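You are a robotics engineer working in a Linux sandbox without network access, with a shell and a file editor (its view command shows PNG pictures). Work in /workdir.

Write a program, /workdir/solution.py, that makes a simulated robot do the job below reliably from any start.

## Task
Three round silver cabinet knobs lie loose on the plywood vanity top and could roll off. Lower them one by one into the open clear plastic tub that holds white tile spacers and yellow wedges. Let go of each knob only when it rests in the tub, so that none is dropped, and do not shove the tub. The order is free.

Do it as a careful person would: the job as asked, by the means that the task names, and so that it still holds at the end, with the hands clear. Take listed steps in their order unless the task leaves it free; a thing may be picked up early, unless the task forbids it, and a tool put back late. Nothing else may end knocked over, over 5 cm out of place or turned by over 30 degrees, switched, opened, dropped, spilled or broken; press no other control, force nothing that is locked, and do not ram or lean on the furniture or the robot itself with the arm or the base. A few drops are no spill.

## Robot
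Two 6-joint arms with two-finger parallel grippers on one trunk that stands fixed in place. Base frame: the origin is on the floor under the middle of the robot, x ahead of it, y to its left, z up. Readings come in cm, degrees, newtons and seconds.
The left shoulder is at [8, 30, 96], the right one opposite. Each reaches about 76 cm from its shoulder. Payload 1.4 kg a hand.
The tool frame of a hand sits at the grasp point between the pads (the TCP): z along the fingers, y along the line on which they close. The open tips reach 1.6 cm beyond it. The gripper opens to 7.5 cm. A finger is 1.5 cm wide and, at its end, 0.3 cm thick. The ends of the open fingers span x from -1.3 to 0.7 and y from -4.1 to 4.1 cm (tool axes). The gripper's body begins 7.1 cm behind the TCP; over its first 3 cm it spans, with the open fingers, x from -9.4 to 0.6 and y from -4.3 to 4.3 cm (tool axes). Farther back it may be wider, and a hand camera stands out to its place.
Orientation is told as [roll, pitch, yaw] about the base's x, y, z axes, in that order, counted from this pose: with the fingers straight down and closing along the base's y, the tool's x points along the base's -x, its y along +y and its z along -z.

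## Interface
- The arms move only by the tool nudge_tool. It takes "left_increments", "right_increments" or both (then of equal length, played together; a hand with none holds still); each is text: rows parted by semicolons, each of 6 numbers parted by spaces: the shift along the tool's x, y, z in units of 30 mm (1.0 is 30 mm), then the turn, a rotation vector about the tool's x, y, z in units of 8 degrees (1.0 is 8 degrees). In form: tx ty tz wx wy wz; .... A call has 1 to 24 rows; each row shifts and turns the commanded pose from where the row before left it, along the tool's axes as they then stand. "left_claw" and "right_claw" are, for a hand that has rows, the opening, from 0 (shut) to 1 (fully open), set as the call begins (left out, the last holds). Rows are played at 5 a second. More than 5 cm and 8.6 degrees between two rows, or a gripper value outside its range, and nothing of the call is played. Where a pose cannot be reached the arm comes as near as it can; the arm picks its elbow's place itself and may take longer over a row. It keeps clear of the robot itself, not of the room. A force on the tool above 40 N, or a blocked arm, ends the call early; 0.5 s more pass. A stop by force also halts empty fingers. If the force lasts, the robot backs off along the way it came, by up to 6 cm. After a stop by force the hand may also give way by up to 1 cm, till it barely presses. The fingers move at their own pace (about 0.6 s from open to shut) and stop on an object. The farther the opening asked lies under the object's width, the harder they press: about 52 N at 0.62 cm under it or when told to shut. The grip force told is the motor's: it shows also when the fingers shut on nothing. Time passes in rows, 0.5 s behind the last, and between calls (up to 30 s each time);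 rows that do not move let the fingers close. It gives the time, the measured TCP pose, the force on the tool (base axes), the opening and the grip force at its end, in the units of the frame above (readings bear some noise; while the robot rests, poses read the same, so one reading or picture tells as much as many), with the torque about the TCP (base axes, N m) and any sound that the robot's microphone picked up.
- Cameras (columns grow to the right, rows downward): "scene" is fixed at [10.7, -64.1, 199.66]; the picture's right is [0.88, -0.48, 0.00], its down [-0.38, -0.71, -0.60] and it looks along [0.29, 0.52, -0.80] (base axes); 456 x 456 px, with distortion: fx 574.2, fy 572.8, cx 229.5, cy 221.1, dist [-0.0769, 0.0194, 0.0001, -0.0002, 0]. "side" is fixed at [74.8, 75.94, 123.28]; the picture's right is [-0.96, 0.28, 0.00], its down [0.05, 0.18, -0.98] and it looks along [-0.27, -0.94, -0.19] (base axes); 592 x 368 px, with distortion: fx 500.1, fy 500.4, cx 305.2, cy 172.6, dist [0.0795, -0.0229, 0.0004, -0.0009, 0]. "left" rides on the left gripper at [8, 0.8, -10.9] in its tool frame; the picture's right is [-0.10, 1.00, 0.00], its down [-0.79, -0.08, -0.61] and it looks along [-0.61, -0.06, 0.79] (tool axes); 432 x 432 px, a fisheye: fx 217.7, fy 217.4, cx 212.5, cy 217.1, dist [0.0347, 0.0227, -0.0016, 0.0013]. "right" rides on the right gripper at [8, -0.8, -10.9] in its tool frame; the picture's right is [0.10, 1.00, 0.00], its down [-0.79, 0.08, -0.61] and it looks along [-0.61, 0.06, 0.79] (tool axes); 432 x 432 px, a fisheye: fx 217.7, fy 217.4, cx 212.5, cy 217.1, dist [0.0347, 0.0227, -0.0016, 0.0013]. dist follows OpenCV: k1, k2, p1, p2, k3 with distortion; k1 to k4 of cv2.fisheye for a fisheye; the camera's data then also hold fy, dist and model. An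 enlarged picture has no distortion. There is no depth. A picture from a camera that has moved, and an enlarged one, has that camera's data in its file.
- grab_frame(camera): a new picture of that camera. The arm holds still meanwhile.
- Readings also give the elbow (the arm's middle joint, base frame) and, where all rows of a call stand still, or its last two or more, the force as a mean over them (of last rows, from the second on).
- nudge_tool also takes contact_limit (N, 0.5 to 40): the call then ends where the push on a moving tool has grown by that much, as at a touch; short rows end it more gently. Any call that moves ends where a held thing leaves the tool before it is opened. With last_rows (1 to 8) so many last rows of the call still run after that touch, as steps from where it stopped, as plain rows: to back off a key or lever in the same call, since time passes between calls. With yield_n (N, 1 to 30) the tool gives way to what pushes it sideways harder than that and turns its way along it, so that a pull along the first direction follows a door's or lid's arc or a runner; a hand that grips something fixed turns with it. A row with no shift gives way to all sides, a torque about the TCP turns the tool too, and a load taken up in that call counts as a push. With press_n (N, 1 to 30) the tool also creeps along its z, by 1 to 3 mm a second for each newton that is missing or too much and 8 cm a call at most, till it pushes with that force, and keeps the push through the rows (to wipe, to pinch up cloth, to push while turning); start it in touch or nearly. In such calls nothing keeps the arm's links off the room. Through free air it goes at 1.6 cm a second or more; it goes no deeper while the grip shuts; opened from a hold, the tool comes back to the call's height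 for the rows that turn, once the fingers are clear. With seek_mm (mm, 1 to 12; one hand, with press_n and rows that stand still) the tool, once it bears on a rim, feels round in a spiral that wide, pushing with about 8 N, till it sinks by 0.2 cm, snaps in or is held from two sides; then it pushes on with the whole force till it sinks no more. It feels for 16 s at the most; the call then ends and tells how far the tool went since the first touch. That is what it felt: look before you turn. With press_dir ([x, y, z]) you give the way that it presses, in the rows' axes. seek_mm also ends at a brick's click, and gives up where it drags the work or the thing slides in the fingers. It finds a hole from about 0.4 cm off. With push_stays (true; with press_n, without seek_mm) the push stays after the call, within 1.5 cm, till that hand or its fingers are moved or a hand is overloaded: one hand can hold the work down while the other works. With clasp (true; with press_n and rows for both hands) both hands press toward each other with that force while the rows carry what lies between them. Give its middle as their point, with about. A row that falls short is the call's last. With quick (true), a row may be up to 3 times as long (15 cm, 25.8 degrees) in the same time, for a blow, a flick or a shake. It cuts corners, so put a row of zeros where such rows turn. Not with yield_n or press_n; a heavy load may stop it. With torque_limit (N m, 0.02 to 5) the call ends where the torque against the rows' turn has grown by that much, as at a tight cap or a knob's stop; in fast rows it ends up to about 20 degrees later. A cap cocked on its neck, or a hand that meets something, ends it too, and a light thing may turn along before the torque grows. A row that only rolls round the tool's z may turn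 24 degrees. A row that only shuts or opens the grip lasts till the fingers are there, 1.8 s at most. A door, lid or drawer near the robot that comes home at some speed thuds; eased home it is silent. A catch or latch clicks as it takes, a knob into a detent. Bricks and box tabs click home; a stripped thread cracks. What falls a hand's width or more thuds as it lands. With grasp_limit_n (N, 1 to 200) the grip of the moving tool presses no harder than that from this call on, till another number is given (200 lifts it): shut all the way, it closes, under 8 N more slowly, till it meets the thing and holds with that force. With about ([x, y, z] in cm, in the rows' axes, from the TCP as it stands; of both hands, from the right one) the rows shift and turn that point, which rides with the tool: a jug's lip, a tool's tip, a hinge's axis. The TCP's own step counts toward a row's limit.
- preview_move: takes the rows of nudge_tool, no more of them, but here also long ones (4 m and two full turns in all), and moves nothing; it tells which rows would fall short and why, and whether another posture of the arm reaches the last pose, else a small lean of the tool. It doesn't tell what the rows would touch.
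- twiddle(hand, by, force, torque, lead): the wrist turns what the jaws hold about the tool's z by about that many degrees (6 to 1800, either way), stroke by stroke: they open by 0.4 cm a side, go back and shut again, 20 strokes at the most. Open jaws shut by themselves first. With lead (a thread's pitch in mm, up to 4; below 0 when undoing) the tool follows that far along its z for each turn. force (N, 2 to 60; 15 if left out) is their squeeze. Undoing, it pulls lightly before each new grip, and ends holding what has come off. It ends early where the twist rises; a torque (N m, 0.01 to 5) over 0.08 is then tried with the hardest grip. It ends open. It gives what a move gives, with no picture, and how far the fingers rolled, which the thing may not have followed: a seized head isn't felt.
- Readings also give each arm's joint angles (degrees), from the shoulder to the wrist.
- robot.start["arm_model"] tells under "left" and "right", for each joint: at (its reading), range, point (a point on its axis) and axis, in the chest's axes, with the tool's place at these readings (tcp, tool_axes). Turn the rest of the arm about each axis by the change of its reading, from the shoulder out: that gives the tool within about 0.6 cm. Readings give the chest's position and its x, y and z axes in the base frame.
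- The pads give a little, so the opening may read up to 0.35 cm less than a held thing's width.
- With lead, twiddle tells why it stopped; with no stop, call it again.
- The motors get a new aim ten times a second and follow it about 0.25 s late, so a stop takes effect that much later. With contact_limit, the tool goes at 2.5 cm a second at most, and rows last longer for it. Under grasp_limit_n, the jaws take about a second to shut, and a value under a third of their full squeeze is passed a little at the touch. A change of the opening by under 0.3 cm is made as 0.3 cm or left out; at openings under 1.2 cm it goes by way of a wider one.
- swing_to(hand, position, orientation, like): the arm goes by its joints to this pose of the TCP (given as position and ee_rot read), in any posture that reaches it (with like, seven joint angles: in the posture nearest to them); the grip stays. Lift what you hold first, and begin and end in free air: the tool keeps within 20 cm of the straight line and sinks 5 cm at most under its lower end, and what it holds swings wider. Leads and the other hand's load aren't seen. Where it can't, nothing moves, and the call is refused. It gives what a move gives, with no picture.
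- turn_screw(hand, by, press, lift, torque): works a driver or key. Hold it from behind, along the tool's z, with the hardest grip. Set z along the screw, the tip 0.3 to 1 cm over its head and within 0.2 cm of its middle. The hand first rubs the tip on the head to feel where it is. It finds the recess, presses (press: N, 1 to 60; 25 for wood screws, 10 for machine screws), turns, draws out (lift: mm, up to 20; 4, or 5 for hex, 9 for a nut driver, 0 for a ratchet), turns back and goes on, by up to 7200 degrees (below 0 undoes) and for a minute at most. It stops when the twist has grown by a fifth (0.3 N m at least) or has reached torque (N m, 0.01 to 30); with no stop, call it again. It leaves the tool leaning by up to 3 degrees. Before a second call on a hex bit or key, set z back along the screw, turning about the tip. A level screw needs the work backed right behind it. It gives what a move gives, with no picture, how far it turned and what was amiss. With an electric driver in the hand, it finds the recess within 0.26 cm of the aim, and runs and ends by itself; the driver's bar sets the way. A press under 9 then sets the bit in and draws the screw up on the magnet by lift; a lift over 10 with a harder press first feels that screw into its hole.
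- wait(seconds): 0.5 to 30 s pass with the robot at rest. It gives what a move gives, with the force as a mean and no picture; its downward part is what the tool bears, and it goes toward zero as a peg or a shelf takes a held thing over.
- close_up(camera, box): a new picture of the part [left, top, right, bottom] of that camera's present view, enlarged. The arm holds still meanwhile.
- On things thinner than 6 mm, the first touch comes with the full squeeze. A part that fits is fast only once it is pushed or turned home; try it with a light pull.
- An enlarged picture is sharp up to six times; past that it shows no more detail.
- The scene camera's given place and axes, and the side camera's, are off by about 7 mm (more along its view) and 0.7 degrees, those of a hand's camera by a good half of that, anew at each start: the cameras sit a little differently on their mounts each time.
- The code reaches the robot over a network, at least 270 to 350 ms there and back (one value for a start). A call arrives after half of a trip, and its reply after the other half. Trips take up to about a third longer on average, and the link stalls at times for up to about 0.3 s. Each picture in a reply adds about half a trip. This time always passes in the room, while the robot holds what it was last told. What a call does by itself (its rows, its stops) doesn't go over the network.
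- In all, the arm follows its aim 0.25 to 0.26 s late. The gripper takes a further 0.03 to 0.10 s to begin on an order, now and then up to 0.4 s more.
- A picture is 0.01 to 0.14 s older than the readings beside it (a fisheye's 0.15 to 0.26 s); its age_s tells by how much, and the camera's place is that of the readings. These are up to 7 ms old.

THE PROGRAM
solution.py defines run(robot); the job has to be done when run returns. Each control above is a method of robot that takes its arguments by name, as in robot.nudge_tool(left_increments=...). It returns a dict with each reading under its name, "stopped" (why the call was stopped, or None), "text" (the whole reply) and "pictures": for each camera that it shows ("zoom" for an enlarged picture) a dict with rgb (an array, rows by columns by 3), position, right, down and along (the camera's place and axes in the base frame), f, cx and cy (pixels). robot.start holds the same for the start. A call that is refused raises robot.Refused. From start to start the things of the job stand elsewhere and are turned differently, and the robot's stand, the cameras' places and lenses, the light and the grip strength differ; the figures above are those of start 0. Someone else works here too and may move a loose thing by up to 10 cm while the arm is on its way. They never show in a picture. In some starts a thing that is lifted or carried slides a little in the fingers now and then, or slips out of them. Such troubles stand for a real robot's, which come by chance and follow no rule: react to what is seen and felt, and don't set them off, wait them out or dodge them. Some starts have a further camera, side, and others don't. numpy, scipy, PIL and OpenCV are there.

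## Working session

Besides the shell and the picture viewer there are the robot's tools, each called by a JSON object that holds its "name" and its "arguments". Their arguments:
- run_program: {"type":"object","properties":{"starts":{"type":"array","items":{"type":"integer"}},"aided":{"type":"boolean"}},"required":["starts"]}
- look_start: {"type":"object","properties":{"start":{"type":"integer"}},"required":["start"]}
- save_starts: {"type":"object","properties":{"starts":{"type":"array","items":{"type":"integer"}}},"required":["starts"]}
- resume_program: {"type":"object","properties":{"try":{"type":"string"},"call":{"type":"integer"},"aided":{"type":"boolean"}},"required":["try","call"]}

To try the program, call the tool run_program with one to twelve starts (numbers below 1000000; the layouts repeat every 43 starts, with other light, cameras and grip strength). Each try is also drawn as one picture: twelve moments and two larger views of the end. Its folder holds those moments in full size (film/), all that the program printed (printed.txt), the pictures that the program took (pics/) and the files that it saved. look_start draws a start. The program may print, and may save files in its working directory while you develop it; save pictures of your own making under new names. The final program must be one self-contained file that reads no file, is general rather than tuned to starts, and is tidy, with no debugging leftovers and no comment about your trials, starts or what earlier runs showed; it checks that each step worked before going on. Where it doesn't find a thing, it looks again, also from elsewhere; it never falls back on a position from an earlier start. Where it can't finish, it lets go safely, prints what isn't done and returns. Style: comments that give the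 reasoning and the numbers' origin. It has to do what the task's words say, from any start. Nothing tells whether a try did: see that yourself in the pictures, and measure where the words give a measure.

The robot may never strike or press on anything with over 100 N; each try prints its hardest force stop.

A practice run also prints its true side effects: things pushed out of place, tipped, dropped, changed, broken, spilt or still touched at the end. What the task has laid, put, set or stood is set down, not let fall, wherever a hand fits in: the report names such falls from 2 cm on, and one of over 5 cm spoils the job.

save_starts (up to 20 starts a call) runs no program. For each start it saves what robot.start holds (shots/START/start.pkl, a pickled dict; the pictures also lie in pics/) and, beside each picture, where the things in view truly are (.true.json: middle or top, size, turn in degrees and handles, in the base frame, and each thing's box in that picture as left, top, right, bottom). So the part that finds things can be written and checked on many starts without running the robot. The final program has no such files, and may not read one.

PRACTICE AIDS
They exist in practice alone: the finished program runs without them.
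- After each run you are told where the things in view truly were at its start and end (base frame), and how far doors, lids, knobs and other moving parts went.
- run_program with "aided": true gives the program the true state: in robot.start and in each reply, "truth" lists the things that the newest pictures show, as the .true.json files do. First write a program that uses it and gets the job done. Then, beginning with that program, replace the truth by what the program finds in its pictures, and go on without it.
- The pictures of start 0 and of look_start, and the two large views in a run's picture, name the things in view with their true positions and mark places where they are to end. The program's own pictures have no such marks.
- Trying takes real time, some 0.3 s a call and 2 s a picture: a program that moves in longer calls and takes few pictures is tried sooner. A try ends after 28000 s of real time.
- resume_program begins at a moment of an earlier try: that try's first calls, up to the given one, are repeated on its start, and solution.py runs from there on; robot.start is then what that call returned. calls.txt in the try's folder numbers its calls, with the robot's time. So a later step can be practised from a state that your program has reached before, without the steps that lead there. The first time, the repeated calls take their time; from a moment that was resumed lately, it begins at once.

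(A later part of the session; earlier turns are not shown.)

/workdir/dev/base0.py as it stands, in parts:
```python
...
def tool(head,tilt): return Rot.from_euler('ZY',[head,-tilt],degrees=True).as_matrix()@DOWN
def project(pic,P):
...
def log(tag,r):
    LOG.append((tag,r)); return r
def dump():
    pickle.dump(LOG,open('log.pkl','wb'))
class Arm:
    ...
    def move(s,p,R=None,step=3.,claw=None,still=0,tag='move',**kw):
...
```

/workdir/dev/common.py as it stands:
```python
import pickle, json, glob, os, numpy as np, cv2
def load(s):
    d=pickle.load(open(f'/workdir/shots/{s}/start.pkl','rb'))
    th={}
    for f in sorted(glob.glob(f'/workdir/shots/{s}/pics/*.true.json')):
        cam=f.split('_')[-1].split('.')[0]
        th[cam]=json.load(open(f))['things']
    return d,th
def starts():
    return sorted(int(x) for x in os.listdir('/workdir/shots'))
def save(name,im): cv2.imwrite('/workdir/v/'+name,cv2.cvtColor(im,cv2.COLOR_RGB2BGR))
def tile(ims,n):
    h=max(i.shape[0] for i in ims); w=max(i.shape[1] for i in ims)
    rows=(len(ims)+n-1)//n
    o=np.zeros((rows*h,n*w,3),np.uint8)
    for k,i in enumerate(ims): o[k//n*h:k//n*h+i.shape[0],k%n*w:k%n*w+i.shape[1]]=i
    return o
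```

{"name": "run_program", "arguments": {"starts": [0], "aided": true}}

```text
start 0: the program crashed; ended at 18 s after 19 calls; force stops 0; side effects: none; picture: runs/002_start0/film.png
truly, at the start (base frame, cm): cabinet knob middle [54.1, 18.9, 90.8], turned 76.0 degrees; clear plastic tub middle [66.5, 4.9, 93.5], turned -94.0 degrees; cabinet knob middle [46.7, -11.1, 90.8], turned -66.0 degrees; cabinet knob middle [52.0, -1.1, 90.8], turned 30.0 degrees; construction screw middle [50.9, -19.5, 90.4], turned -88.0 degrees; construction screw middle [50.9, -19.5, 91.2], turned 92.0 degrees; construction screw middle [50.9, -19.5, 92.0], turned -88.0 degrees; construction screw middle [52.0, -20.1, 90.4], turned 92.0 degrees; construction screw middle [50.9, -19.5, 92.8], turned 91.0 degrees; construction screw middle [52.0, -20.1, 91.2], turned -88.0 degrees; construction screw middle [52.0, -20.1, 92.0], turned 92.0 degrees; construction screw middle [50.9, -19.5, 93.6], turned -88.0 degrees; construction screw middle [52.0, -20.1, 92.8], turned -88.0 degrees; construction screw middle [52.0, -20.1, 93.6], turned 91.0 degrees; construction screw middle [53.0, -19.4, 90.4], turned -89.0 degrees; construction screw middle [53.0, -19.4, 91.2], turned 92.0 degrees
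truly, at the end (base frame, cm): cabinet knob middle [54.1, 18.9, 90.8], turned 76.0 degrees; clear plastic tub middle [66.5, 4.9, 93.5], turned -94.0 degrees; cabinet knob middle [46.7, -11.1, 90.8], turned -66.0 degrees; cabinet knob middle [52.0, -1.1, 90.8], turned 30.0 degrees; construction screw middle [50.9, -19.5, 90.4], turned -88.0 degrees; construction screw middle [50.9, -19.5, 91.2], turned 92.0 degrees; construction screw middle [50.9, -19.5, 92.0], turned -88.0 degrees; construction screw middle [52.0, -20.1, 90.4], turned 92.0 degrees; construction screw middle [50.9, -19.5, 92.8], turned 91.0 degrees; construction screw middle [52.0, -20.1, 91.2], turned -88.0 degrees; construction screw middle [52.0, -20.1, 92.0], turned 92.0 degrees; construction screw middle [50.9, -19.5, 93.6], turned -88.0 degrees; construction screw middle [52.0, -20.1, 92.8], turned -88.0 degrees; construction screw middle [52.0, -20.1, 93.6], turned 91.0 degrees; construction screw middle [53.0, -19.4, 90.4], turned -89.0 degrees; construction screw middle [53.0, -19.4, 91.2], turned 92.0 degrees
 90.4, -0.4]
move left t 5.8 cmd [ 39.66  29.98 108.88] err [-0.01  0.2  -8.08] rerr [0.  0.2 0.1] F [-0.2 -0.1 -0.6] w 7.5 0.1 None [] [0.0, 25.5, 0.0, 66.8, 87.8, 90.4, -0.4]
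move left t 6.9 cmd [ 39.66  29.98 109.08] err [-0.04  0.11 -8.27] rerr [ 0.1  0.2 -0. ] F [5.8 0.3 2. ] w 7.5 0.1 None [] [0.1, 25.5, 0.0, 66.9, 87.8, 90.5, -0.4]
move left t 8.0 cmd [ 39.66  29.98 109.28] err [-0.04  0.11 -8.47] rerr [ 0.1  0.2 -0. ] F [ 4.3 -0.1  1.2] w 7.5 0.1 None [] [0.1, 25.5, 0.0, 66.9, 87.8, 90.5, -0.4]
move left t 9.0 cmd [ 39.66  29.98 109.08] err [-0.01  0.09 -8.28] rerr [ 0.1  0.1 -0. ] F [3.8 1.  1.3] w 7.5 0.1 None [] [0.1, 25.5, 0.0, 66.9, 87.7, 90.5, -0.4]
move left t 10.1 cmd [ 39.66  29.98 108.88] err [-0.01  0.08 -8.21] rerr [ 0.1  0.1 -0. ] F [5.8 0.9 2.9] w 7.5 0.0 None [] [0.1, 25.4, 0.0, 67.3, 87.4, 90.5, -0.4]
move left t 11.2 cmd [ 39.66  29.98 108.68] err [-0.02  0.03 -8.18] rerr [ 0.1  0.2 -0.1] F [3.9 0.8 2.1] w 7.5 0.1 None [] [0.2, 25.5, 0.0, 67.6, 87.1, 90.5, -0.3]
9.53 times; it has an f, cx and cy of its own
{'position': array([ 74.8 ,  75.94, 123.28]), 'right': array([-0.96,  0.28,  0.  ]), 'down': array([ 0.05,  0.18, -0.98]), 'along': array([-0.27, -0.94, -0.19]), 'f': 4767.7, 'cx': 13.4, 'cy': -1282.0, 'age_s': 0.059, 'rgb': (373, 592, 3)}
move left t 14.8 cmd [ 50.  25. 108.] err [-9.    4.32 -7.29] rerr [ 0.39 -1.2  -0.7 ] F [-7.2  0.6 -3.2] w 7.5 0.1 None [] [1.2, 27.7, 0.0, 63.6, 87.5, 90.4, 0.5]
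move left t 17.4 cmd [ 45.  10. 104.] err [-8.66  4.31 -8.08] rerr [ 0.16 -0.36 -0.65] F [ 4.9 -2.6  1.9] w 7.5 0.0 None [] [29.1, -2.1, 0.0, 113.7, 38.8, 96.4, 10.7]
Traceback (most recent call last):
  File "solution.py", line 49, in run
    try: run2(robot)
         ~~~~^^^^^^^
  File "solution.py", line 71, in run2
    zoom(robot,'side',P['side'],L.p+[-4,0,10],130,'grip side')
    ~~~~^^^^^^^^^^^^^^^^^^^^^^^^^^^^^^^^^^^^^^^^^^^^^^^^^^^^^^
  File "solution.py", line 53, in zoom
    r=robot.close_up(camera=cam,box=[int(u-half),int(v-half),int(u+half),int(v+half)]); log(tag,r); return r
Refused: 598 is not a number from 0 to 592
```

```bash
cd /workdir; ls -R runs/002_start0 | head -60; cat runs/002_start0/printed.txt | cut -c1-400; cat runs/002_start0/calls.txt | cut -c1-200
```

```text
runs/002_start0:
calls.txt
film
film.png
log.pkl
pics
printed.txt
solution.py

runs/002_start0/film:
00_0s.png
01_0s.png
02_6s.png
03_6s.png
04_6s.png
05_11s.png
06_11s.png
07_17s.png
08_17s.png
09_17s.png
10_18s.png
11_18s.png

runs/002_start0/pics:
000_left.json
000_left.png
000_right.json
000_right.png
000_scene.json
000_scene.png
000_side.json
000_side.png
012_zoom.json
012_zoom.png
013_zoom.json
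013_zoom.png
014_zoom.json
014_zoom.png
015_zoom.json
015_zoom.png
016_zoom.json
016_zoom.png
018_side.json
018_side.png
021_side.json
021_side.png
[{'name': 'cabinet knob', 'centre': [54.1, 18.9, 90.8], 'size': [3.2, 3.2, 2.5], 'yaw': 76.0, 'tilt': 0, 'foot_top_z': [89.6, 92.1]}, {'name': 'clear plastic tub', 'centre': [66.5, 4.9, 93.5], 'size': [13.5, 15.0, 7.8], 'yaw': -94.0, 'tilt': 0, 'foot_top_z': [89.6, 97.4]}, {'name': 'cabinet knob', 'centre': [46.7, -11.1, 90.8], 'size': [3.2, 3.2, 2.5], 'yaw': -66.0, 'tilt': 0, 'foot_top_z': [89.6,
move left t 1.7 cmd [ 39.66  29.98 108.68] err [-0.02  0.21 -7.9 ] rerr [0.  0.2 0.1] F [-0.4 -1.  -1.1] w 7.5 0.1 None [] [0.0, 25.5, 0.0, 66.9, 87.8, 90.4, -0.4]
clock: 1.7
left_position: [39.64, 30.19, 100.78]
left_ee_rot: [0.4, 0.2, -0.4]
left_force: [-0.4, -1.0, -1.1]
left_moment: [0.02, -0.03, 0.02]
left_gripper_width: 7.5
left_gripper_force: 0.1
left_joint angles: [0.0, 25.5, 0.0, 66.9, 87.8, 90.4, -0.4]
left_elbow: [19.41, 30.0, 119.8]
left hand out of reach, approached as far as the arm can: row 5 (row 5: joint 4 at its end (1 is at the shoulder); short by 2.0 cm and 0.0 degrees)
right_position: [39.83, -30.07, 88.55]
right_ee_rot: [0.4, -0.5, 0.0]
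right_force: [-0.1, 0.8, -0.1]
right_moment: [0.03, 0.01, 0.0]
right_gripper_width: 7.5
right_gripper_force: 0.1
right_joint angles: [-0.2, 26.6, 0.0, 93.3, 59.7, 89.6, -0.2]
right_elbow: [19.81, -30.09, 119.59]
left joints allow a turn about the tool's z of: [120.0, -120.0]
chest position: [0.01, 0.01, 96.0]
chest axes: [[1.0, 0.0, 0.0], [0.0, 1.0, 0.0], [0.0, 0.0, 1.0]]
move left t 3.1 cmd [ 39.66  29.98 108.68] err [-0.01  0.22 -7.89] rerr [0.  0.2 0.1] F [-1.3 -0.4 -0.9] w 7.5 0.1 None [] [-0.1, 25.5, 0.0, 66.8, 87.8, 90.4, -0.4]
move left t 4.6 cmd [ 39.66  29.98 108.68] err [-0.01  0.22 -7.89] rerr [0.  0.2 0.1] F [-0.8 -0.5 -1.9] w 7.5 0.0 None [] [-0.1, 25.5, 0.0, 66.8, 87.8, 90.4, -0.4]
move left t 5.8 cmd [ 39.66  29.98 108.88] err [-0.01  0.2  -8.08] rerr [0.  0.2 0.1] F [-0.2 -0.1 -0.6] w 7.5 0.1 None [] [0.0, 25.5, 0.0, 66.8, 87.8, 90.4, -0.4]
move left t 6.9 cmd [ 39.66  29.98 109.08] err [-0.04  0.11 -8.27] rerr [ 0.1  0.2 -0. ] F [5.8 0.3 2. ] w 7.5 0.1 None [] [0.1, 25.5, 0.0, 66.9, 87.8, 90.5, -0.4]
move left t 8.0 cmd [ 39.66  29.98 109.28] err [-0.04  0.11 -8.47] rerr [ 0.1  0.2 -0. ] F [ 4.3 -0.1  1.2] w 7.5 0.1 None [] [0.1, 25.5, 0.0, 66.9, 87.8, 90.5, -0.4]
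move left t 9.0 cmd [ 39.66  29.98 109.08] err [-0.01  0.09 -8.28] rerr [ 0.1  0.1 -0. ] F [3.8 1.  1.3] w 7.5 0.1 None [] [0.1, 25.5, 0.0, 66.9, 87.7, 90.5, -0.4]
move left t 10.1 cmd [ 39.66  29.98 108.88] err [-0.01  0.08 -8.21] rerr [ 0.1  0.1 -0. ] F [5.8 0.9 2.9] w 7.5 0.0 None [] [0.1, 25.4, 0.0, 67.3, 87.4, 90.5, -0.4]
move left t 11.2 cmd [ 39.66  29.98 108.68] err [-0.02  0.03 -8.18] rerr [ 0.1  0.2 -0.1] F [3.9 0.8 2.1] w 7.5 0.1 None [] [0.2, 25.5, 0.0, 67.6, 87.1, 90.5, -0.3]
9.53 times; it has an f, cx and cy of its own
{'position': array([ 74.8 ,  75.94, 123.28]), 'right': array([-0.96,  0.28,  0.  ]), 'down': array([ 0.05,  0.18, -0.98]), 'along': array([-0.27, -0.94, -0.19]), 'f': 4767.7, 'cx': 13.4, 'cy': -1282.0, 'age_s': 0.059, 'rgb': (373, 592, 3)}
move left t 14.8 cmd [ 50.  25. 108.] err [-9.    4.32 -7.29] rerr [ 0.39 -1.2  -0.7 ] F [-7.2  0.6 -3.2] w 7.5 0.1 None [] [1.2, 27.7, 0.0, 63.6, 87.5, 90.4, 0.5]
move left t 17.4 cmd [ 45.  10. 104.] err [-8.66  4.31 -8.08] rerr [ 0.16 -0.36 -0.65] F [ 4.9 -2.6  1.9] w 7.5 0.0 None [] [29.1, -2.1, 0.0, 113.7, 38.8, 96.4, 10.7]
Traceback (most recent call last):
  File "solution.py", line 49, in run
    try: run2(robot)
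         ~~~~^^^^^^^
  File "solution.py", line 71, in run2
    zoom(robot,'side',P['side'],L.p+[-4,0,10],130,'grip side')
    ~~~~^^^^^^^^^^^^^^^^^^^^^^^^^^^^^^^^^^^^^^^^^^^^^^^^^^^^^^
  File "solution.py", line 53, in zoom
    r=robot.close_up(camera=cam,box=[int(u-half),int(v-half),int(u+half),int(v+half)]); log(tag,r); return r
Refused: 598 is not a number from 0 to 592
1 1.7 s nudge_tool
2 3.1 s nudge_tool
3 4.6 s nudge_tool
4 5.8 s nudge_tool
5 6.9 s nudge_tool
6 8.0 s nudge_tool
7 9.0 s nudge_tool
8 10.1 s nudge_tool
9 11.2 s nudge_tool
10 11.5 s close_up
11 12.1 s close_up
12 12.6 s close_up
13 13.1 s close_up
14 13.6 s close_up
15 14.8 s nudge_tool
16 15.2 s grab_frame
17 17.4 s nudge_tool
18 17.8 s grab_frame
```

View /workdir/runs/002_start0/film.png

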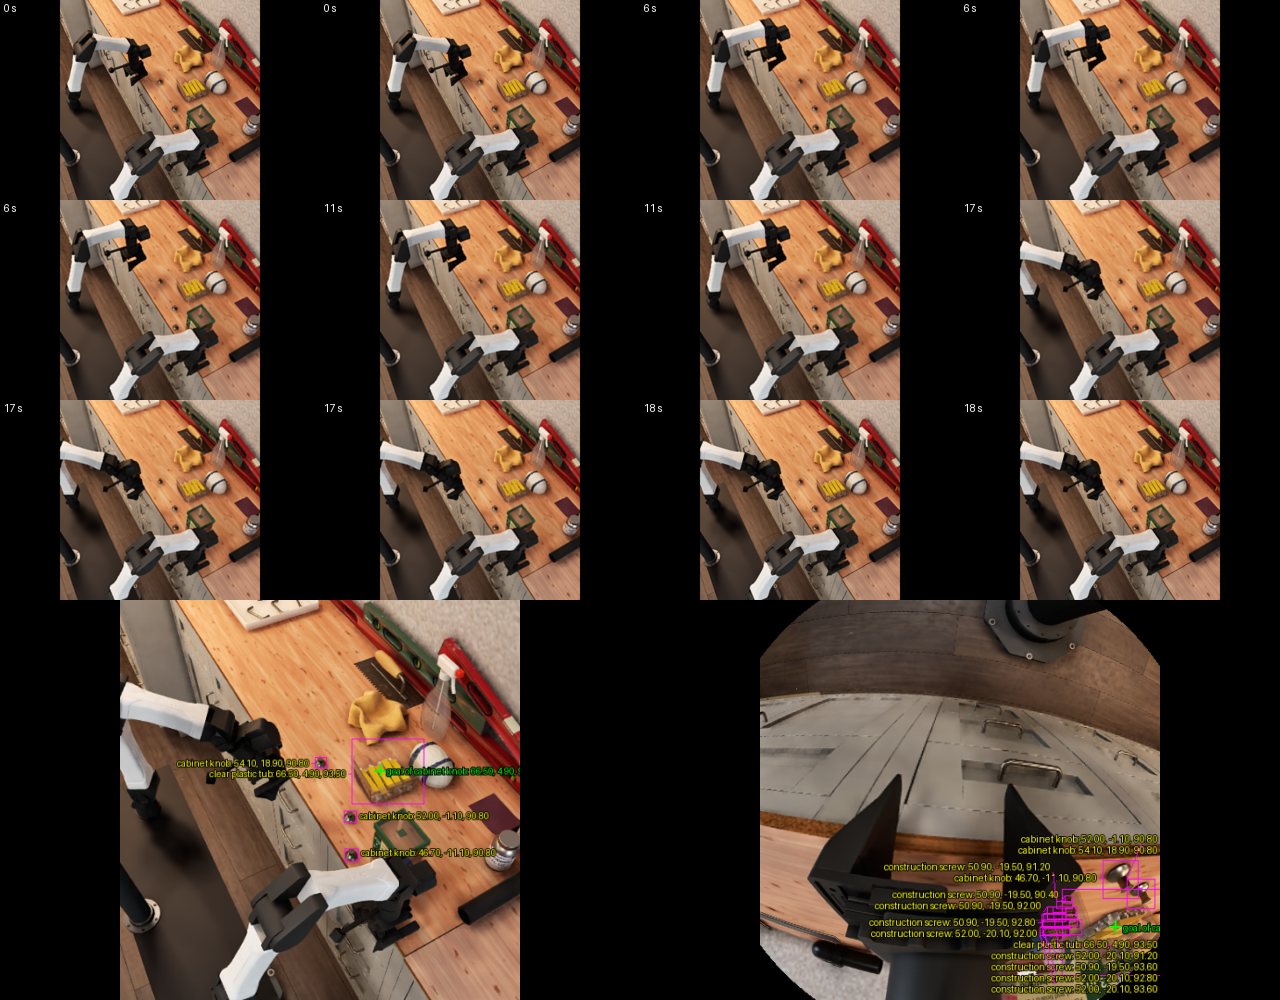

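View /workdir/v/a.png

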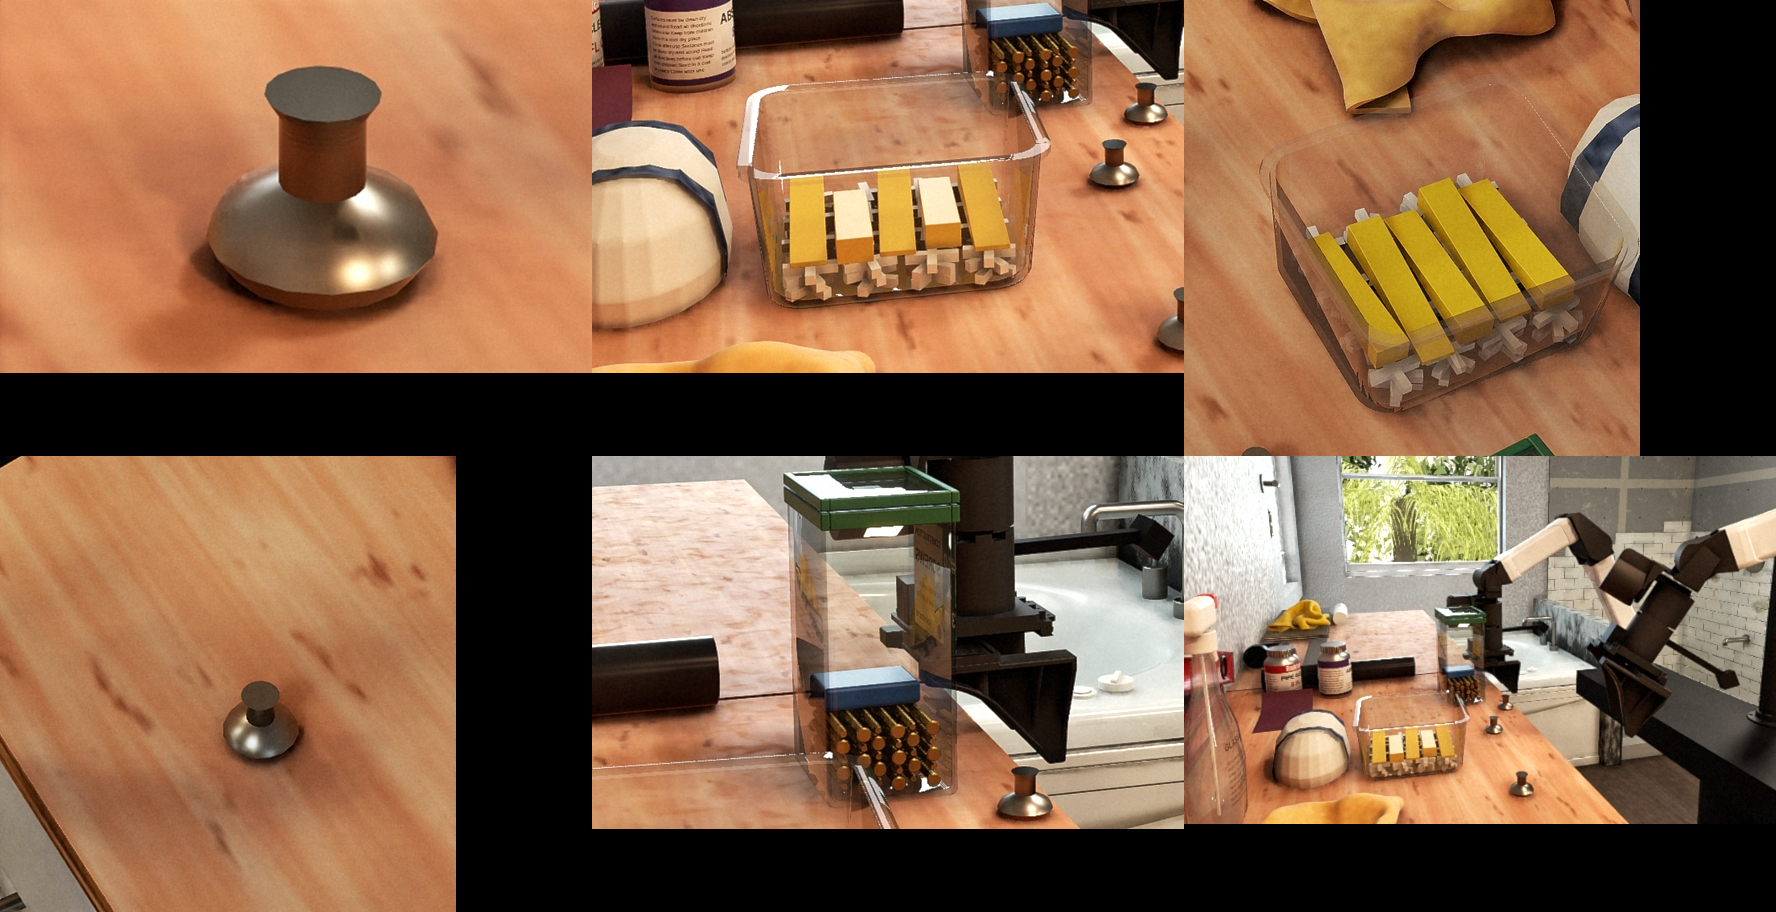

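```bash
cd /workdir/dev; cat > kin.py <<'E'
class Kinematics:
    """Closed-form inverse kinematics, with all lengths and signs taken from arm_model.

    The first joint turns a vertical plane; shoulder, elbow and wrist pitch work in that plane;
    the last two axes (swing and roll) meet in one point, here called the wrist."""

    def __init__(self, model, chest):
        at, axis = np.array(model["at"]), np.array(model["axis"])
        point = np.array(model["point"]) + chest
        axes = np.array(model["tool_axes"]).T
        self.limits = np.array(model["range"])[[0, 1, 3, 4, 5, 6]]
        self.base = point[0]
        wrist = point[6] + axis[6] * ((point[5] - point[6]) @ axis[6])
        self.wrist_in_tool = axes.T @ (wrist - chest - model["tcp"])
        ahead = np.cross(axis[1], UP)
        self.shoulder = np.array([(point[1] - self.base) @ ahead, point[1][2]])
        self.lengths = np.linalg.norm(np.diff([point[1], point[3], point[4], wrist], axis=0), axis=1)
        self.signs = np.sign([axis[0][2], 1, 1, 1, axis[5] @ ahead * axes[:, 0] @ -ahead, axis[6] @ axes[:, 2]])
        self.zero = np.zeros(6)
        self.zero = at[[0, 1, 3, 4, 5, 6]] - self.solve(chest + model["tcp"], axes)[0]

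    def solve(self, p, R):
        wrist = p + R @ self.wrist_in_tool
        d = wrist - self.base
        turn = math.atan2(d[1], d[0])
        ahead = np.array([math.cos(turn), math.sin(turn), 0.0])
        across = np.cross(UP, ahead)
        z = R[:, 2]
        pitch = math.atan2(z @ ahead, z[2])
        link = ahead * math.sin(pitch) + UP * math.cos(pitch)
        upper, fore, hand = self.lengths
        u = d @ ahead - self.shoulder[0] - hand * math.sin(pitch)
        v = wrist[2] - self.shoulder[1] - hand * math.cos(pitch)
        span = math.hypot(u, v)
        bend = math.acos(np.clip((span**2 - upper**2 - fore**2) / (2 * upper * fore), -1, 1))
        lift = math.atan2(u, v) - math.atan2(fore * math.sin(bend), upper + fore * math.cos(bend))
        swing_axis = np.cross(across, link)
        roll = math.atan2(-R[:, 1] @ swing_axis, R[:, 0] @ swing_axis)
        q = np.degrees([turn, lift, bend, (pitch % (2*math.pi)) - lift - bend, math.asin(z @ across), roll])
        return q * self.signs + self.zero, upper + fore - span
E
cat > t_kin.py <<'E'
exec(open('base0.py').read()); UP=np.array([0,0,1.]); exec(open('kin.py').read())
from common import *
def fk(m,chest,q):
    q=np.insert(q,2,0); R=np.eye(3); t=np.zeros(3)
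    for i in range(7):
        a=np.array(m['axis'][i]); 
        if not a.any(): continue
        Ri=Rot.from_rotvec(a/np.linalg.norm(a)*(q[i]-m['at'][i]),degrees=True).as_matrix(); c=np.array(m['point'][i])
        t=t+R@(c-Ri@c); R=R@Ri
    return R@np.array(m['tcp'])+t+chest, R@np.array(m['tool_axes']).T
for s in [0,3,4]:
  d,th=load(s); chest=np.array(d['chest position'])
  for side in ['left','right']:
    m=d['arm_model'][side]; K=Kinematics(m,chest); print(side,K.zero,K.signs,K.lengths,K.wrist_in_tool,K.shoulder)
    for q in [[20,40,70,30,70,25],[-30,10,100,10,120,-60]]:
        p,R=fk(m,chest,np.array(q,float)); print(q,K.solve(p,R))
d,th=load(0); K=Kinematics(d['arm_model']['left'],np.array(d['chest position']))
for z in [91.5,95,100,104,110]:
  print(z,[ (t,max([r for r in np.arange(30,85,.5) if (lambda q,s:s>0.5 and (q>K.limits[:,0]+3).all() and (q<K.limits[:,1]-3).all())(*K.solve(np.array([6+r,30,z]),tool(0,t)))] or [0]).item()) for t in range(0,70,10)])
E
python3 t_kin.py
```

```text
left [ -0.     0.01  13.75 -13.76  90.    -0.01] [-1.  1.  1.  1.  1. -1.] [26.4  25.23  7.4 ] [ -4.4   -0.01 -16.63] [ 2. 96.]
[20, 40, 70, 30, 70, 25] (array([20., 40., 70., 30., 70., 25.]), np.float64(6.094134482799156))
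[-30, 10, 100, 10, 120, -60] (array([-30.  ,  10.  , 100.  ,  10.  , 120.01, -60.  ]), np.float64(13.938455695516346))
right [ -0.01   0.    13.75 -13.76  90.    -0.01] [ 1.  1.  1.  1. -1.  1.] [26.4  25.22  7.4 ] [ -4.39   0.   -16.63] [ 2. 96.]
[20, 40, 70, 30, 70, 25] (array([20.  , 40.  , 70.01, 29.99, 70.  , 25.  ]), np.float64(6.0945620706011425))
[-30, 10, 100, 10, 120, -60] (array([-30.  ,  10.01, 100.  ,   9.99, 120.01, -60.  ]), np.float64(13.936786100419639))
left [ -0.    -0.    13.77 -13.77  89.99  -0.  ] [-1.  1.  1.  1.  1. -1.] [26.4  25.23  7.4 ] [ -4.41   0.01 -16.63] [ 2.   95.99]
[20, 40, 70, 30, 70, 25] (array([20., 40., 70., 30., 70., 25.]), np.float64(6.086988279023977))
[-30, 10, 100, 10, 120, -60] (array([-30.  ,   9.99, 100.  ,  10.  , 120.  , -60.  ]), np.float64(13.932199024570927))
right [ -0.    -0.02  13.78 -13.76  90.     0.  ] [ 1.  1.  1.  1. -1.  1.] [26.4  25.22  7.4 ] [ -4.41  -0.   -16.62] [ 2.   95.99]
[20, 40, 70, 30, 70, 25] (array([20.  , 40.  , 69.98, 30.02, 70.  , 25.  ]), np.float64(6.0813821178149325))
[-30, 10, 100, 10, 120, -60] (array([-30.  ,   9.99, 100.  ,  10.02, 120.  , -60.  ]), np.float64(13.926287998488142))
left [ -0.01  -0.01  13.78 -13.77  90.    -0.01] [-1.  1.  1.  1.  1. -1.] [26.4  25.22  7.4 ] [ -4.4   -0.   -16.64] [ 2.   95.98]
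[20, 40, 70, 30, 70, 25] (array([20.  , 40.  , 70.  , 30.01, 70.  , 25.  ]), np.float64(6.084094177922914))
[-30, 10, 100, 10, 120, -60] (array([-30.  ,  10.  , 100.  ,  10.01, 120.  , -60.  ]), np.float64(13.92510017730519))
right [  0.01   0.    13.75 -13.76  90.     0.01] [ 1.  1.  1.  1. -1.  1.] [26.4  25.22  7.4 ] [ -4.4   -0.   -16.63] [ 2.   95.98]
[20, 40, 70, 30, 70, 25] (array([20.  , 40.  , 70.  , 29.99, 70.  , 25.  ]), np.float64(6.093776292291757))
[-30, 10, 100, 10, 120, -60] (array([-30.  ,  10.  , 100.01,  10.  , 120.  , -60.  ]), np.float64(13.939716800821685))
91.5 [(0, 43.5), (10, 48.5), (20, 53.0), (30, 57.5), (40, 62.0), (50, 66.5), (60, 70.0)]
95 [(0, 40.5), (10, 47.0), (20, 51.5), (30, 56.0), (40, 61.0), (50, 65.5), (60, 69.5)]
100 [(0, 33.0), (10, 42.5), (20, 48.5), (30, 53.5), (40, 58.5), (50, 63.0), (60, 67.5)]Traceback (most recent call last):
  File "/workdir/dev/t_kin.py", line 19, in <module>
    print(z,[ (t,max([r for r in np.arange(30,85,.5) if (lambda q,s:s>0.5 and (q>K.limits[:,0]+3).all() and (q<K.limits[:,1]-3).all())(*K.solve(np.array([6+r,30,z]),tool(0,t)))] or [0]).item()) for t in range(0,70,10)])
                 ^^^^^^^^^^^^^^^^^^^^^^^^^^^^^^^^^^^^^^^^^^^^^^^^^^^^^^^^^^^^^^^^^^^^^^^^^^^^^^^^^^^^^^^^^^^^^^^^^^^^^^^^^^^^^^^^^^^^^^^^^^^^^^^^^^^^^^^^^^^^^^^^^^^^^^^^^^^^^^^^^^^^^^^^^^^^^
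AttributeError: 'int' object has no attribute 'item'
```

```bash
cd /workdir/dev; cat > e2.py <<'E'
def run(robot):
    try: run2(robot)
    finally: dump()
def zoom(robot,cam,pic,P,half,tag):
    u,v=project(pic,P)[0]; h,w=pic['rgb'].shape[:2]
    u=np.clip(u,half,w-half); v=np.clip(v,half,h-half)
    r=robot.close_up(camera=cam,box=[int(u-half),int(v-half),int(u+half),int(v+half)]); log(tag,r); return r
def settle(L,p,n=2):
    for i in range(n):
        L.move(L.cp+(np.array(p)-L.p),tag='corr')
def run2(robot):
    st=robot.start; log('start',st); P=st['pictures']
    L=Arm(robot,'left'); R=Arm(robot,'right')
    L.move(L.cp+[0,0,10]); 
    L.move([45,25,102],tool(-8,40))
    L.move(L.cp,still=2); L.move(L.cp,still=2)
    for k in range(3): L.move(L.cp+[0,0,0.2])
    for k in range(3): L.move(L.cp+[0,0,-0.2])
    for k in range(3): L.move(L.cp+[0,0.2,0])
    for k in range(3): L.move(L.cp+[0.2,0,0])
    L.move([55,15,103],tool(-16,40))
    zoom(robot,'side',P['side'],L.p+[-6,0,7],150,'grip side')
    r=log('hand',robot.grab_frame(camera='left'))
    K=np.array([54.1,18.9,89.6]); T=tool(-13,40); fw=np.array([np.cos(np.radians(13)),-np.sin(np.radians(13)),0])
    G=K-0.5*fw+[0,0,3.1]
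    L.move(G+[0,0,8],T)
    r=log('hand',robot.grab_frame(camera='left'))
    r=zoom(robot,'left',r['pictures']['left'],K+[0,0,1],60,'knob hand');print({k:(v if k!='rgb' else v.shape) for k,v in r['pictures']['zoom'].items()})
    L.move(G+[0,0,3],step=1.5); settle(L,G+[0,0,3])
    r=log('hand',robot.grab_frame(camera='left'))
    r=zoom(robot,'left',r['pictures']['left'],K+[0,0,3],80,'knob hand')
    zoom(robot,'side',P['side'],L.p+[-3,0,2],90,'grip side')
    L.move(L.cp+[0,0,-3],step=1,claw=0.6); settle(L,G,1)
    r=log('hand',robot.grab_frame(camera='left'))
    r=zoom(robot,'left',r['pictures']['left'],K+[0,0,2],70,'knob hand')
    zoom(robot,'side',P['side'],L.p,45,'grip side')
    L.move(L.cp,claw=0,still=1)
    r=log('hand',robot.grab_frame(camera='left'))
    r=zoom(robot,'left',r['pictures']['left'],K+[0,0,2],50,'knob hand')
    zoom(robot,'side',P['side'],L.p,45,'grip side')
    L.move(L.cp+[0,0,11],step=2)
    zoom(robot,'side',P['side'],L.p,45,'grip side')
    print([t for t in L.r['truth'] if 'screw' not in t['name']])
    L.move([65.5,5.3,102],tool(-22,54),step=2)
    r=log('hand',robot.grab_frame(camera='left'))
    zoom(robot,'side',P['side'],L.p+[-3,0,-2],100,'grip side')
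    print([t for t in L.r['truth'] if 'screw' not in t['name']])
    r=L.move(L.cp+[0,0,-8.5],step=0.5,contact_limit=3); print(r['text'])
    r=log('hand',robot.grab_frame(camera='left'))
    print([t for t in r['truth'] if 'screw' not in t['name']])
    zoom(robot,'side',P['side'],L.p+[-3,0,0],80,'grip side')
    L.cp=L.p.copy(); 
    r=L.move(L.cp,claw=0.4,still=2); print(r['text'])
    r=zoom(robot,'side',P['side'],L.p+[-3,0,0],80,'grip side')
    print([t for t in r['truth'] if 'screw' not in t['name']])
    L.move(L.cp+[-1,0,8],step=2)
    r=log('hand',robot.grab_frame(camera='left'))
E
cat base0.py e2.py > ../solution.py
```

```text
(no output)
```

{"name": "run_program", "arguments": {"starts": [0], "aided": true}}

```text
start 0: the program ran to its end; ended at 50 s after 49 calls; force stops 0; side effects: none; picture: runs/003_start0/film.png
truly, at the start (base frame, cm): cabinet knob middle [54.1, 18.9, 90.8], turned 76.0 degrees; clear plastic tub middle [66.5, 4.9, 93.5], turned -94.0 degrees; cabinet knob middle [46.7, -11.1, 90.8], turned -66.0 degrees; cabinet knob middle [52.0, -1.1, 90.8], turned 30.0 degrees; construction screw middle [50.9, -19.5, 90.4], turned -88.0 degrees; construction screw middle [50.9, -19.5, 91.2], turned 92.0 degrees; construction screw middle [50.9, -19.5, 92.0], turned -88.0 degrees; construction screw middle [52.0, -20.1, 90.4], turned 92.0 degrees; construction screw middle [50.9, -19.5, 92.8], turned 91.0 degrees; construction screw middle [52.0, -20.1, 91.2], turned -88.0 degrees; construction screw middle [52.0, -20.1, 92.0], turned 92.0 degrees; construction screw middle [50.9, -19.5, 93.6], turned -88.0 degrees; construction screw middle [52.0, -20.1, 92.8], turned -88.0 degrees; construction screw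 middle [52.0, -20.1, 93.6], turned 91.0 degrees; construction screw middle [53.0, -19.4, 90.4], turned -89.0 degrees; construction screw middle [53.0, -19.4, 91.2], turned 92.0 degrees
truly, at the end (base frame, cm): cabinet knob middle [60.3, 17.4, 90.8], turned 68.0 degrees; clear plastic tub middle [66.5, 4.9, 93.5], turned -94.0 degrees; cabinet knob middle [46.7, -11.1, 90.8], turned -66.0 degrees; cabinet knob middle [52.0, -1.1, 90.8], turned 30.0 degrees; levelling wedge middle [64.1, 4.7, 92.2], turned 84.0 degrees; levelling wedge middle [66.5, 4.9, 92.2], turned -96.0 degrees; levelling wedge middle [61.7, 5.7, 92.2], turned -94.0 degrees; levelling wedge middle [68.9, 5.1, 92.2], turned 86.0 degrees; tile spacer middle [65.1, 6.5, 91.2], turned -101.0 degrees; tile spacer middle [64.8, 3.5, 91.2], turned -97.0 degrees; tile spacer middle [68.2, 6.2, 91.2], turned -93.0 degrees; tile spacer middle [61.9, 6.7, 91.2], turned -90.0 degrees; tile spacer middle [67.9, 3.3, 91.2], turned -93.0 degrees; tile spacer middle [65.1, 6.5, 90.7], turned -60.0 degrees; tile spacer middle [61.7, 3.8, 91.2], turned -89.0 degrees; tile spacer middle [64.8, 3.6, 90.7], turned -79.0 degrees
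 [19.81, -30.09, 119.59]
left joints allow a turn about the tool's z of: [120.0, -120.0]
chest position: [0.01, 0.01, 96.0]
chest axes: [[1.0, 0.0, 0.0], [0.0, 1.0, 0.0], [0.0, 0.0, 1.0]]
[{'name': 'cabinet knob', 'centre': [60.3, 17.4, 90.8], 'size': [3.2, 3.2, 2.5], 'yaw': 68.0, 'tilt': 0, 'foot_top_z': [89.6, 92.1]}, {'name': 'clear plastic tub', 'centre': [66.5, 4.9, 93.5], 'size': [13.5, 15.0, 7.8], 'yaw': -94.0, 'tilt': 0, 'foot_top_z': [89.6, 97.4]}, {'name': 'cabinet knob', 'centre': [46.7, -11.1, 90.8], 'size': [3.2, 3.2, 2.5], 'yaw': -66.0, 'tilt': 0, 'foot_top_z': [89.6, 92.1]}, {'name': 'cabinet knob', 'centre': [52.0, -1.1, 90.8], 'size': [3.2, 3.2, 2.5], 'yaw': 30.0, 'tilt': 0, 'foot_top_z': [89.6, 92.1]}, {'name': 'levelling wedge', 'centre': [64.1, 4.7, 92.2], 'size': [9.0, 1.9, 1.4], 'yaw': 84.0, 'tilt': 0, 'foot_top_z': [91.5, 92.9]}, {'name': 'levelling wedge', 'centre': [66.5, 4.9, 92.2], 'size': [9.0, 1.9, 1.4], 'yaw': -96.0, 'tilt': 0, 'foot_top_z': [91.5, 92.9]}, {'name': 'levelling wedge', 'centre': [61.7, 5.7, 92.2], 'size': [9.0, 1.9, 1.4], 'yaw': -94.0, 'tilt': 0, 'foot_top_z': [91.5, 92.9]}, {'name': 'levelling wedge', 'centre': [68.9, 5.1, 92.2], 'size': [9.0, 1.9, 1.4], 'yaw': 86.0, 'tilt': 0, 'foot_top_z': [91.5, 92.9]}, {'name': 'tile spacer', 'centre': [65.1, 6.5, 91.2], 'size': [2.8, 2.8, 0.5], 'yaw': -101.0, 'tilt': 0, 'foot_top_z': [91.0, 91.5]}, {'name': 'tile spacer', 'centre': [64.8, 3.5, 91.2], 'size': [2.8, 2.8, 0.5], 'yaw': -97.0, 'tilt': 0, 'foot_top_z': [91.0, 91.5]}, {'name': 'tile spacer', 'centre': [68.2, 6.2, 91.2], 'size': [2.8, 2.8, 0.5], 'yaw': -93.0, 'tilt': 0, 'foot_top_z': [91.0, 91.5]}, {'name': 'tile spacer', 'centre': [67.9, 3.3, 91.2], 'size': [2.8, 2.8, 0.5], 'yaw': -93.0, 'tilt': 0, 'foot_top_z': [91.0, 91.5]},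 {'name': 'tile spacer', 'centre': [65.1, 6.5, 90.7], 'size': [2.8, 2.8, 0.5], 'yaw': -60.0, 'tilt': 0, 'foot_top_z': [90.5, 91.0]}, {'name': 'tile spacer', 'centre': [64.8, 3.6, 90.7], 'size': [2.8, 2.8, 0.5], 'yaw': -79.0, 'tilt': 0, 'foot_top_z': [90.5, 91.0]}, {'name': 'tile spacer', 'centre': [61.9, 6.7, 91.2], 'size': [2.8, 2.8, 0.5], 'yaw': -90.0, 'tilt': 0, 'foot_top_z': [91.0, 91.5]}, {'name': 'tile spacer', 'centre': [61.7, 3.8, 91.2], 'size': [2.8, 2.8, 0.5], 'yaw': -89.0, 'tilt': 0, 'foot_top_z': [91.0, 91.5]}]
move left t 49.4 cmd [ 64.72   5.48 109.87] err [ 0.63  0.06 -6.78] rerr [-0.22 -0.23  0.04] F [ 2.8 -0.8  0.9] w 3.0 0.0 None [] [22.5, 58.0, 0.0, 20.7, 47.0, 90.4, 0.4]
```

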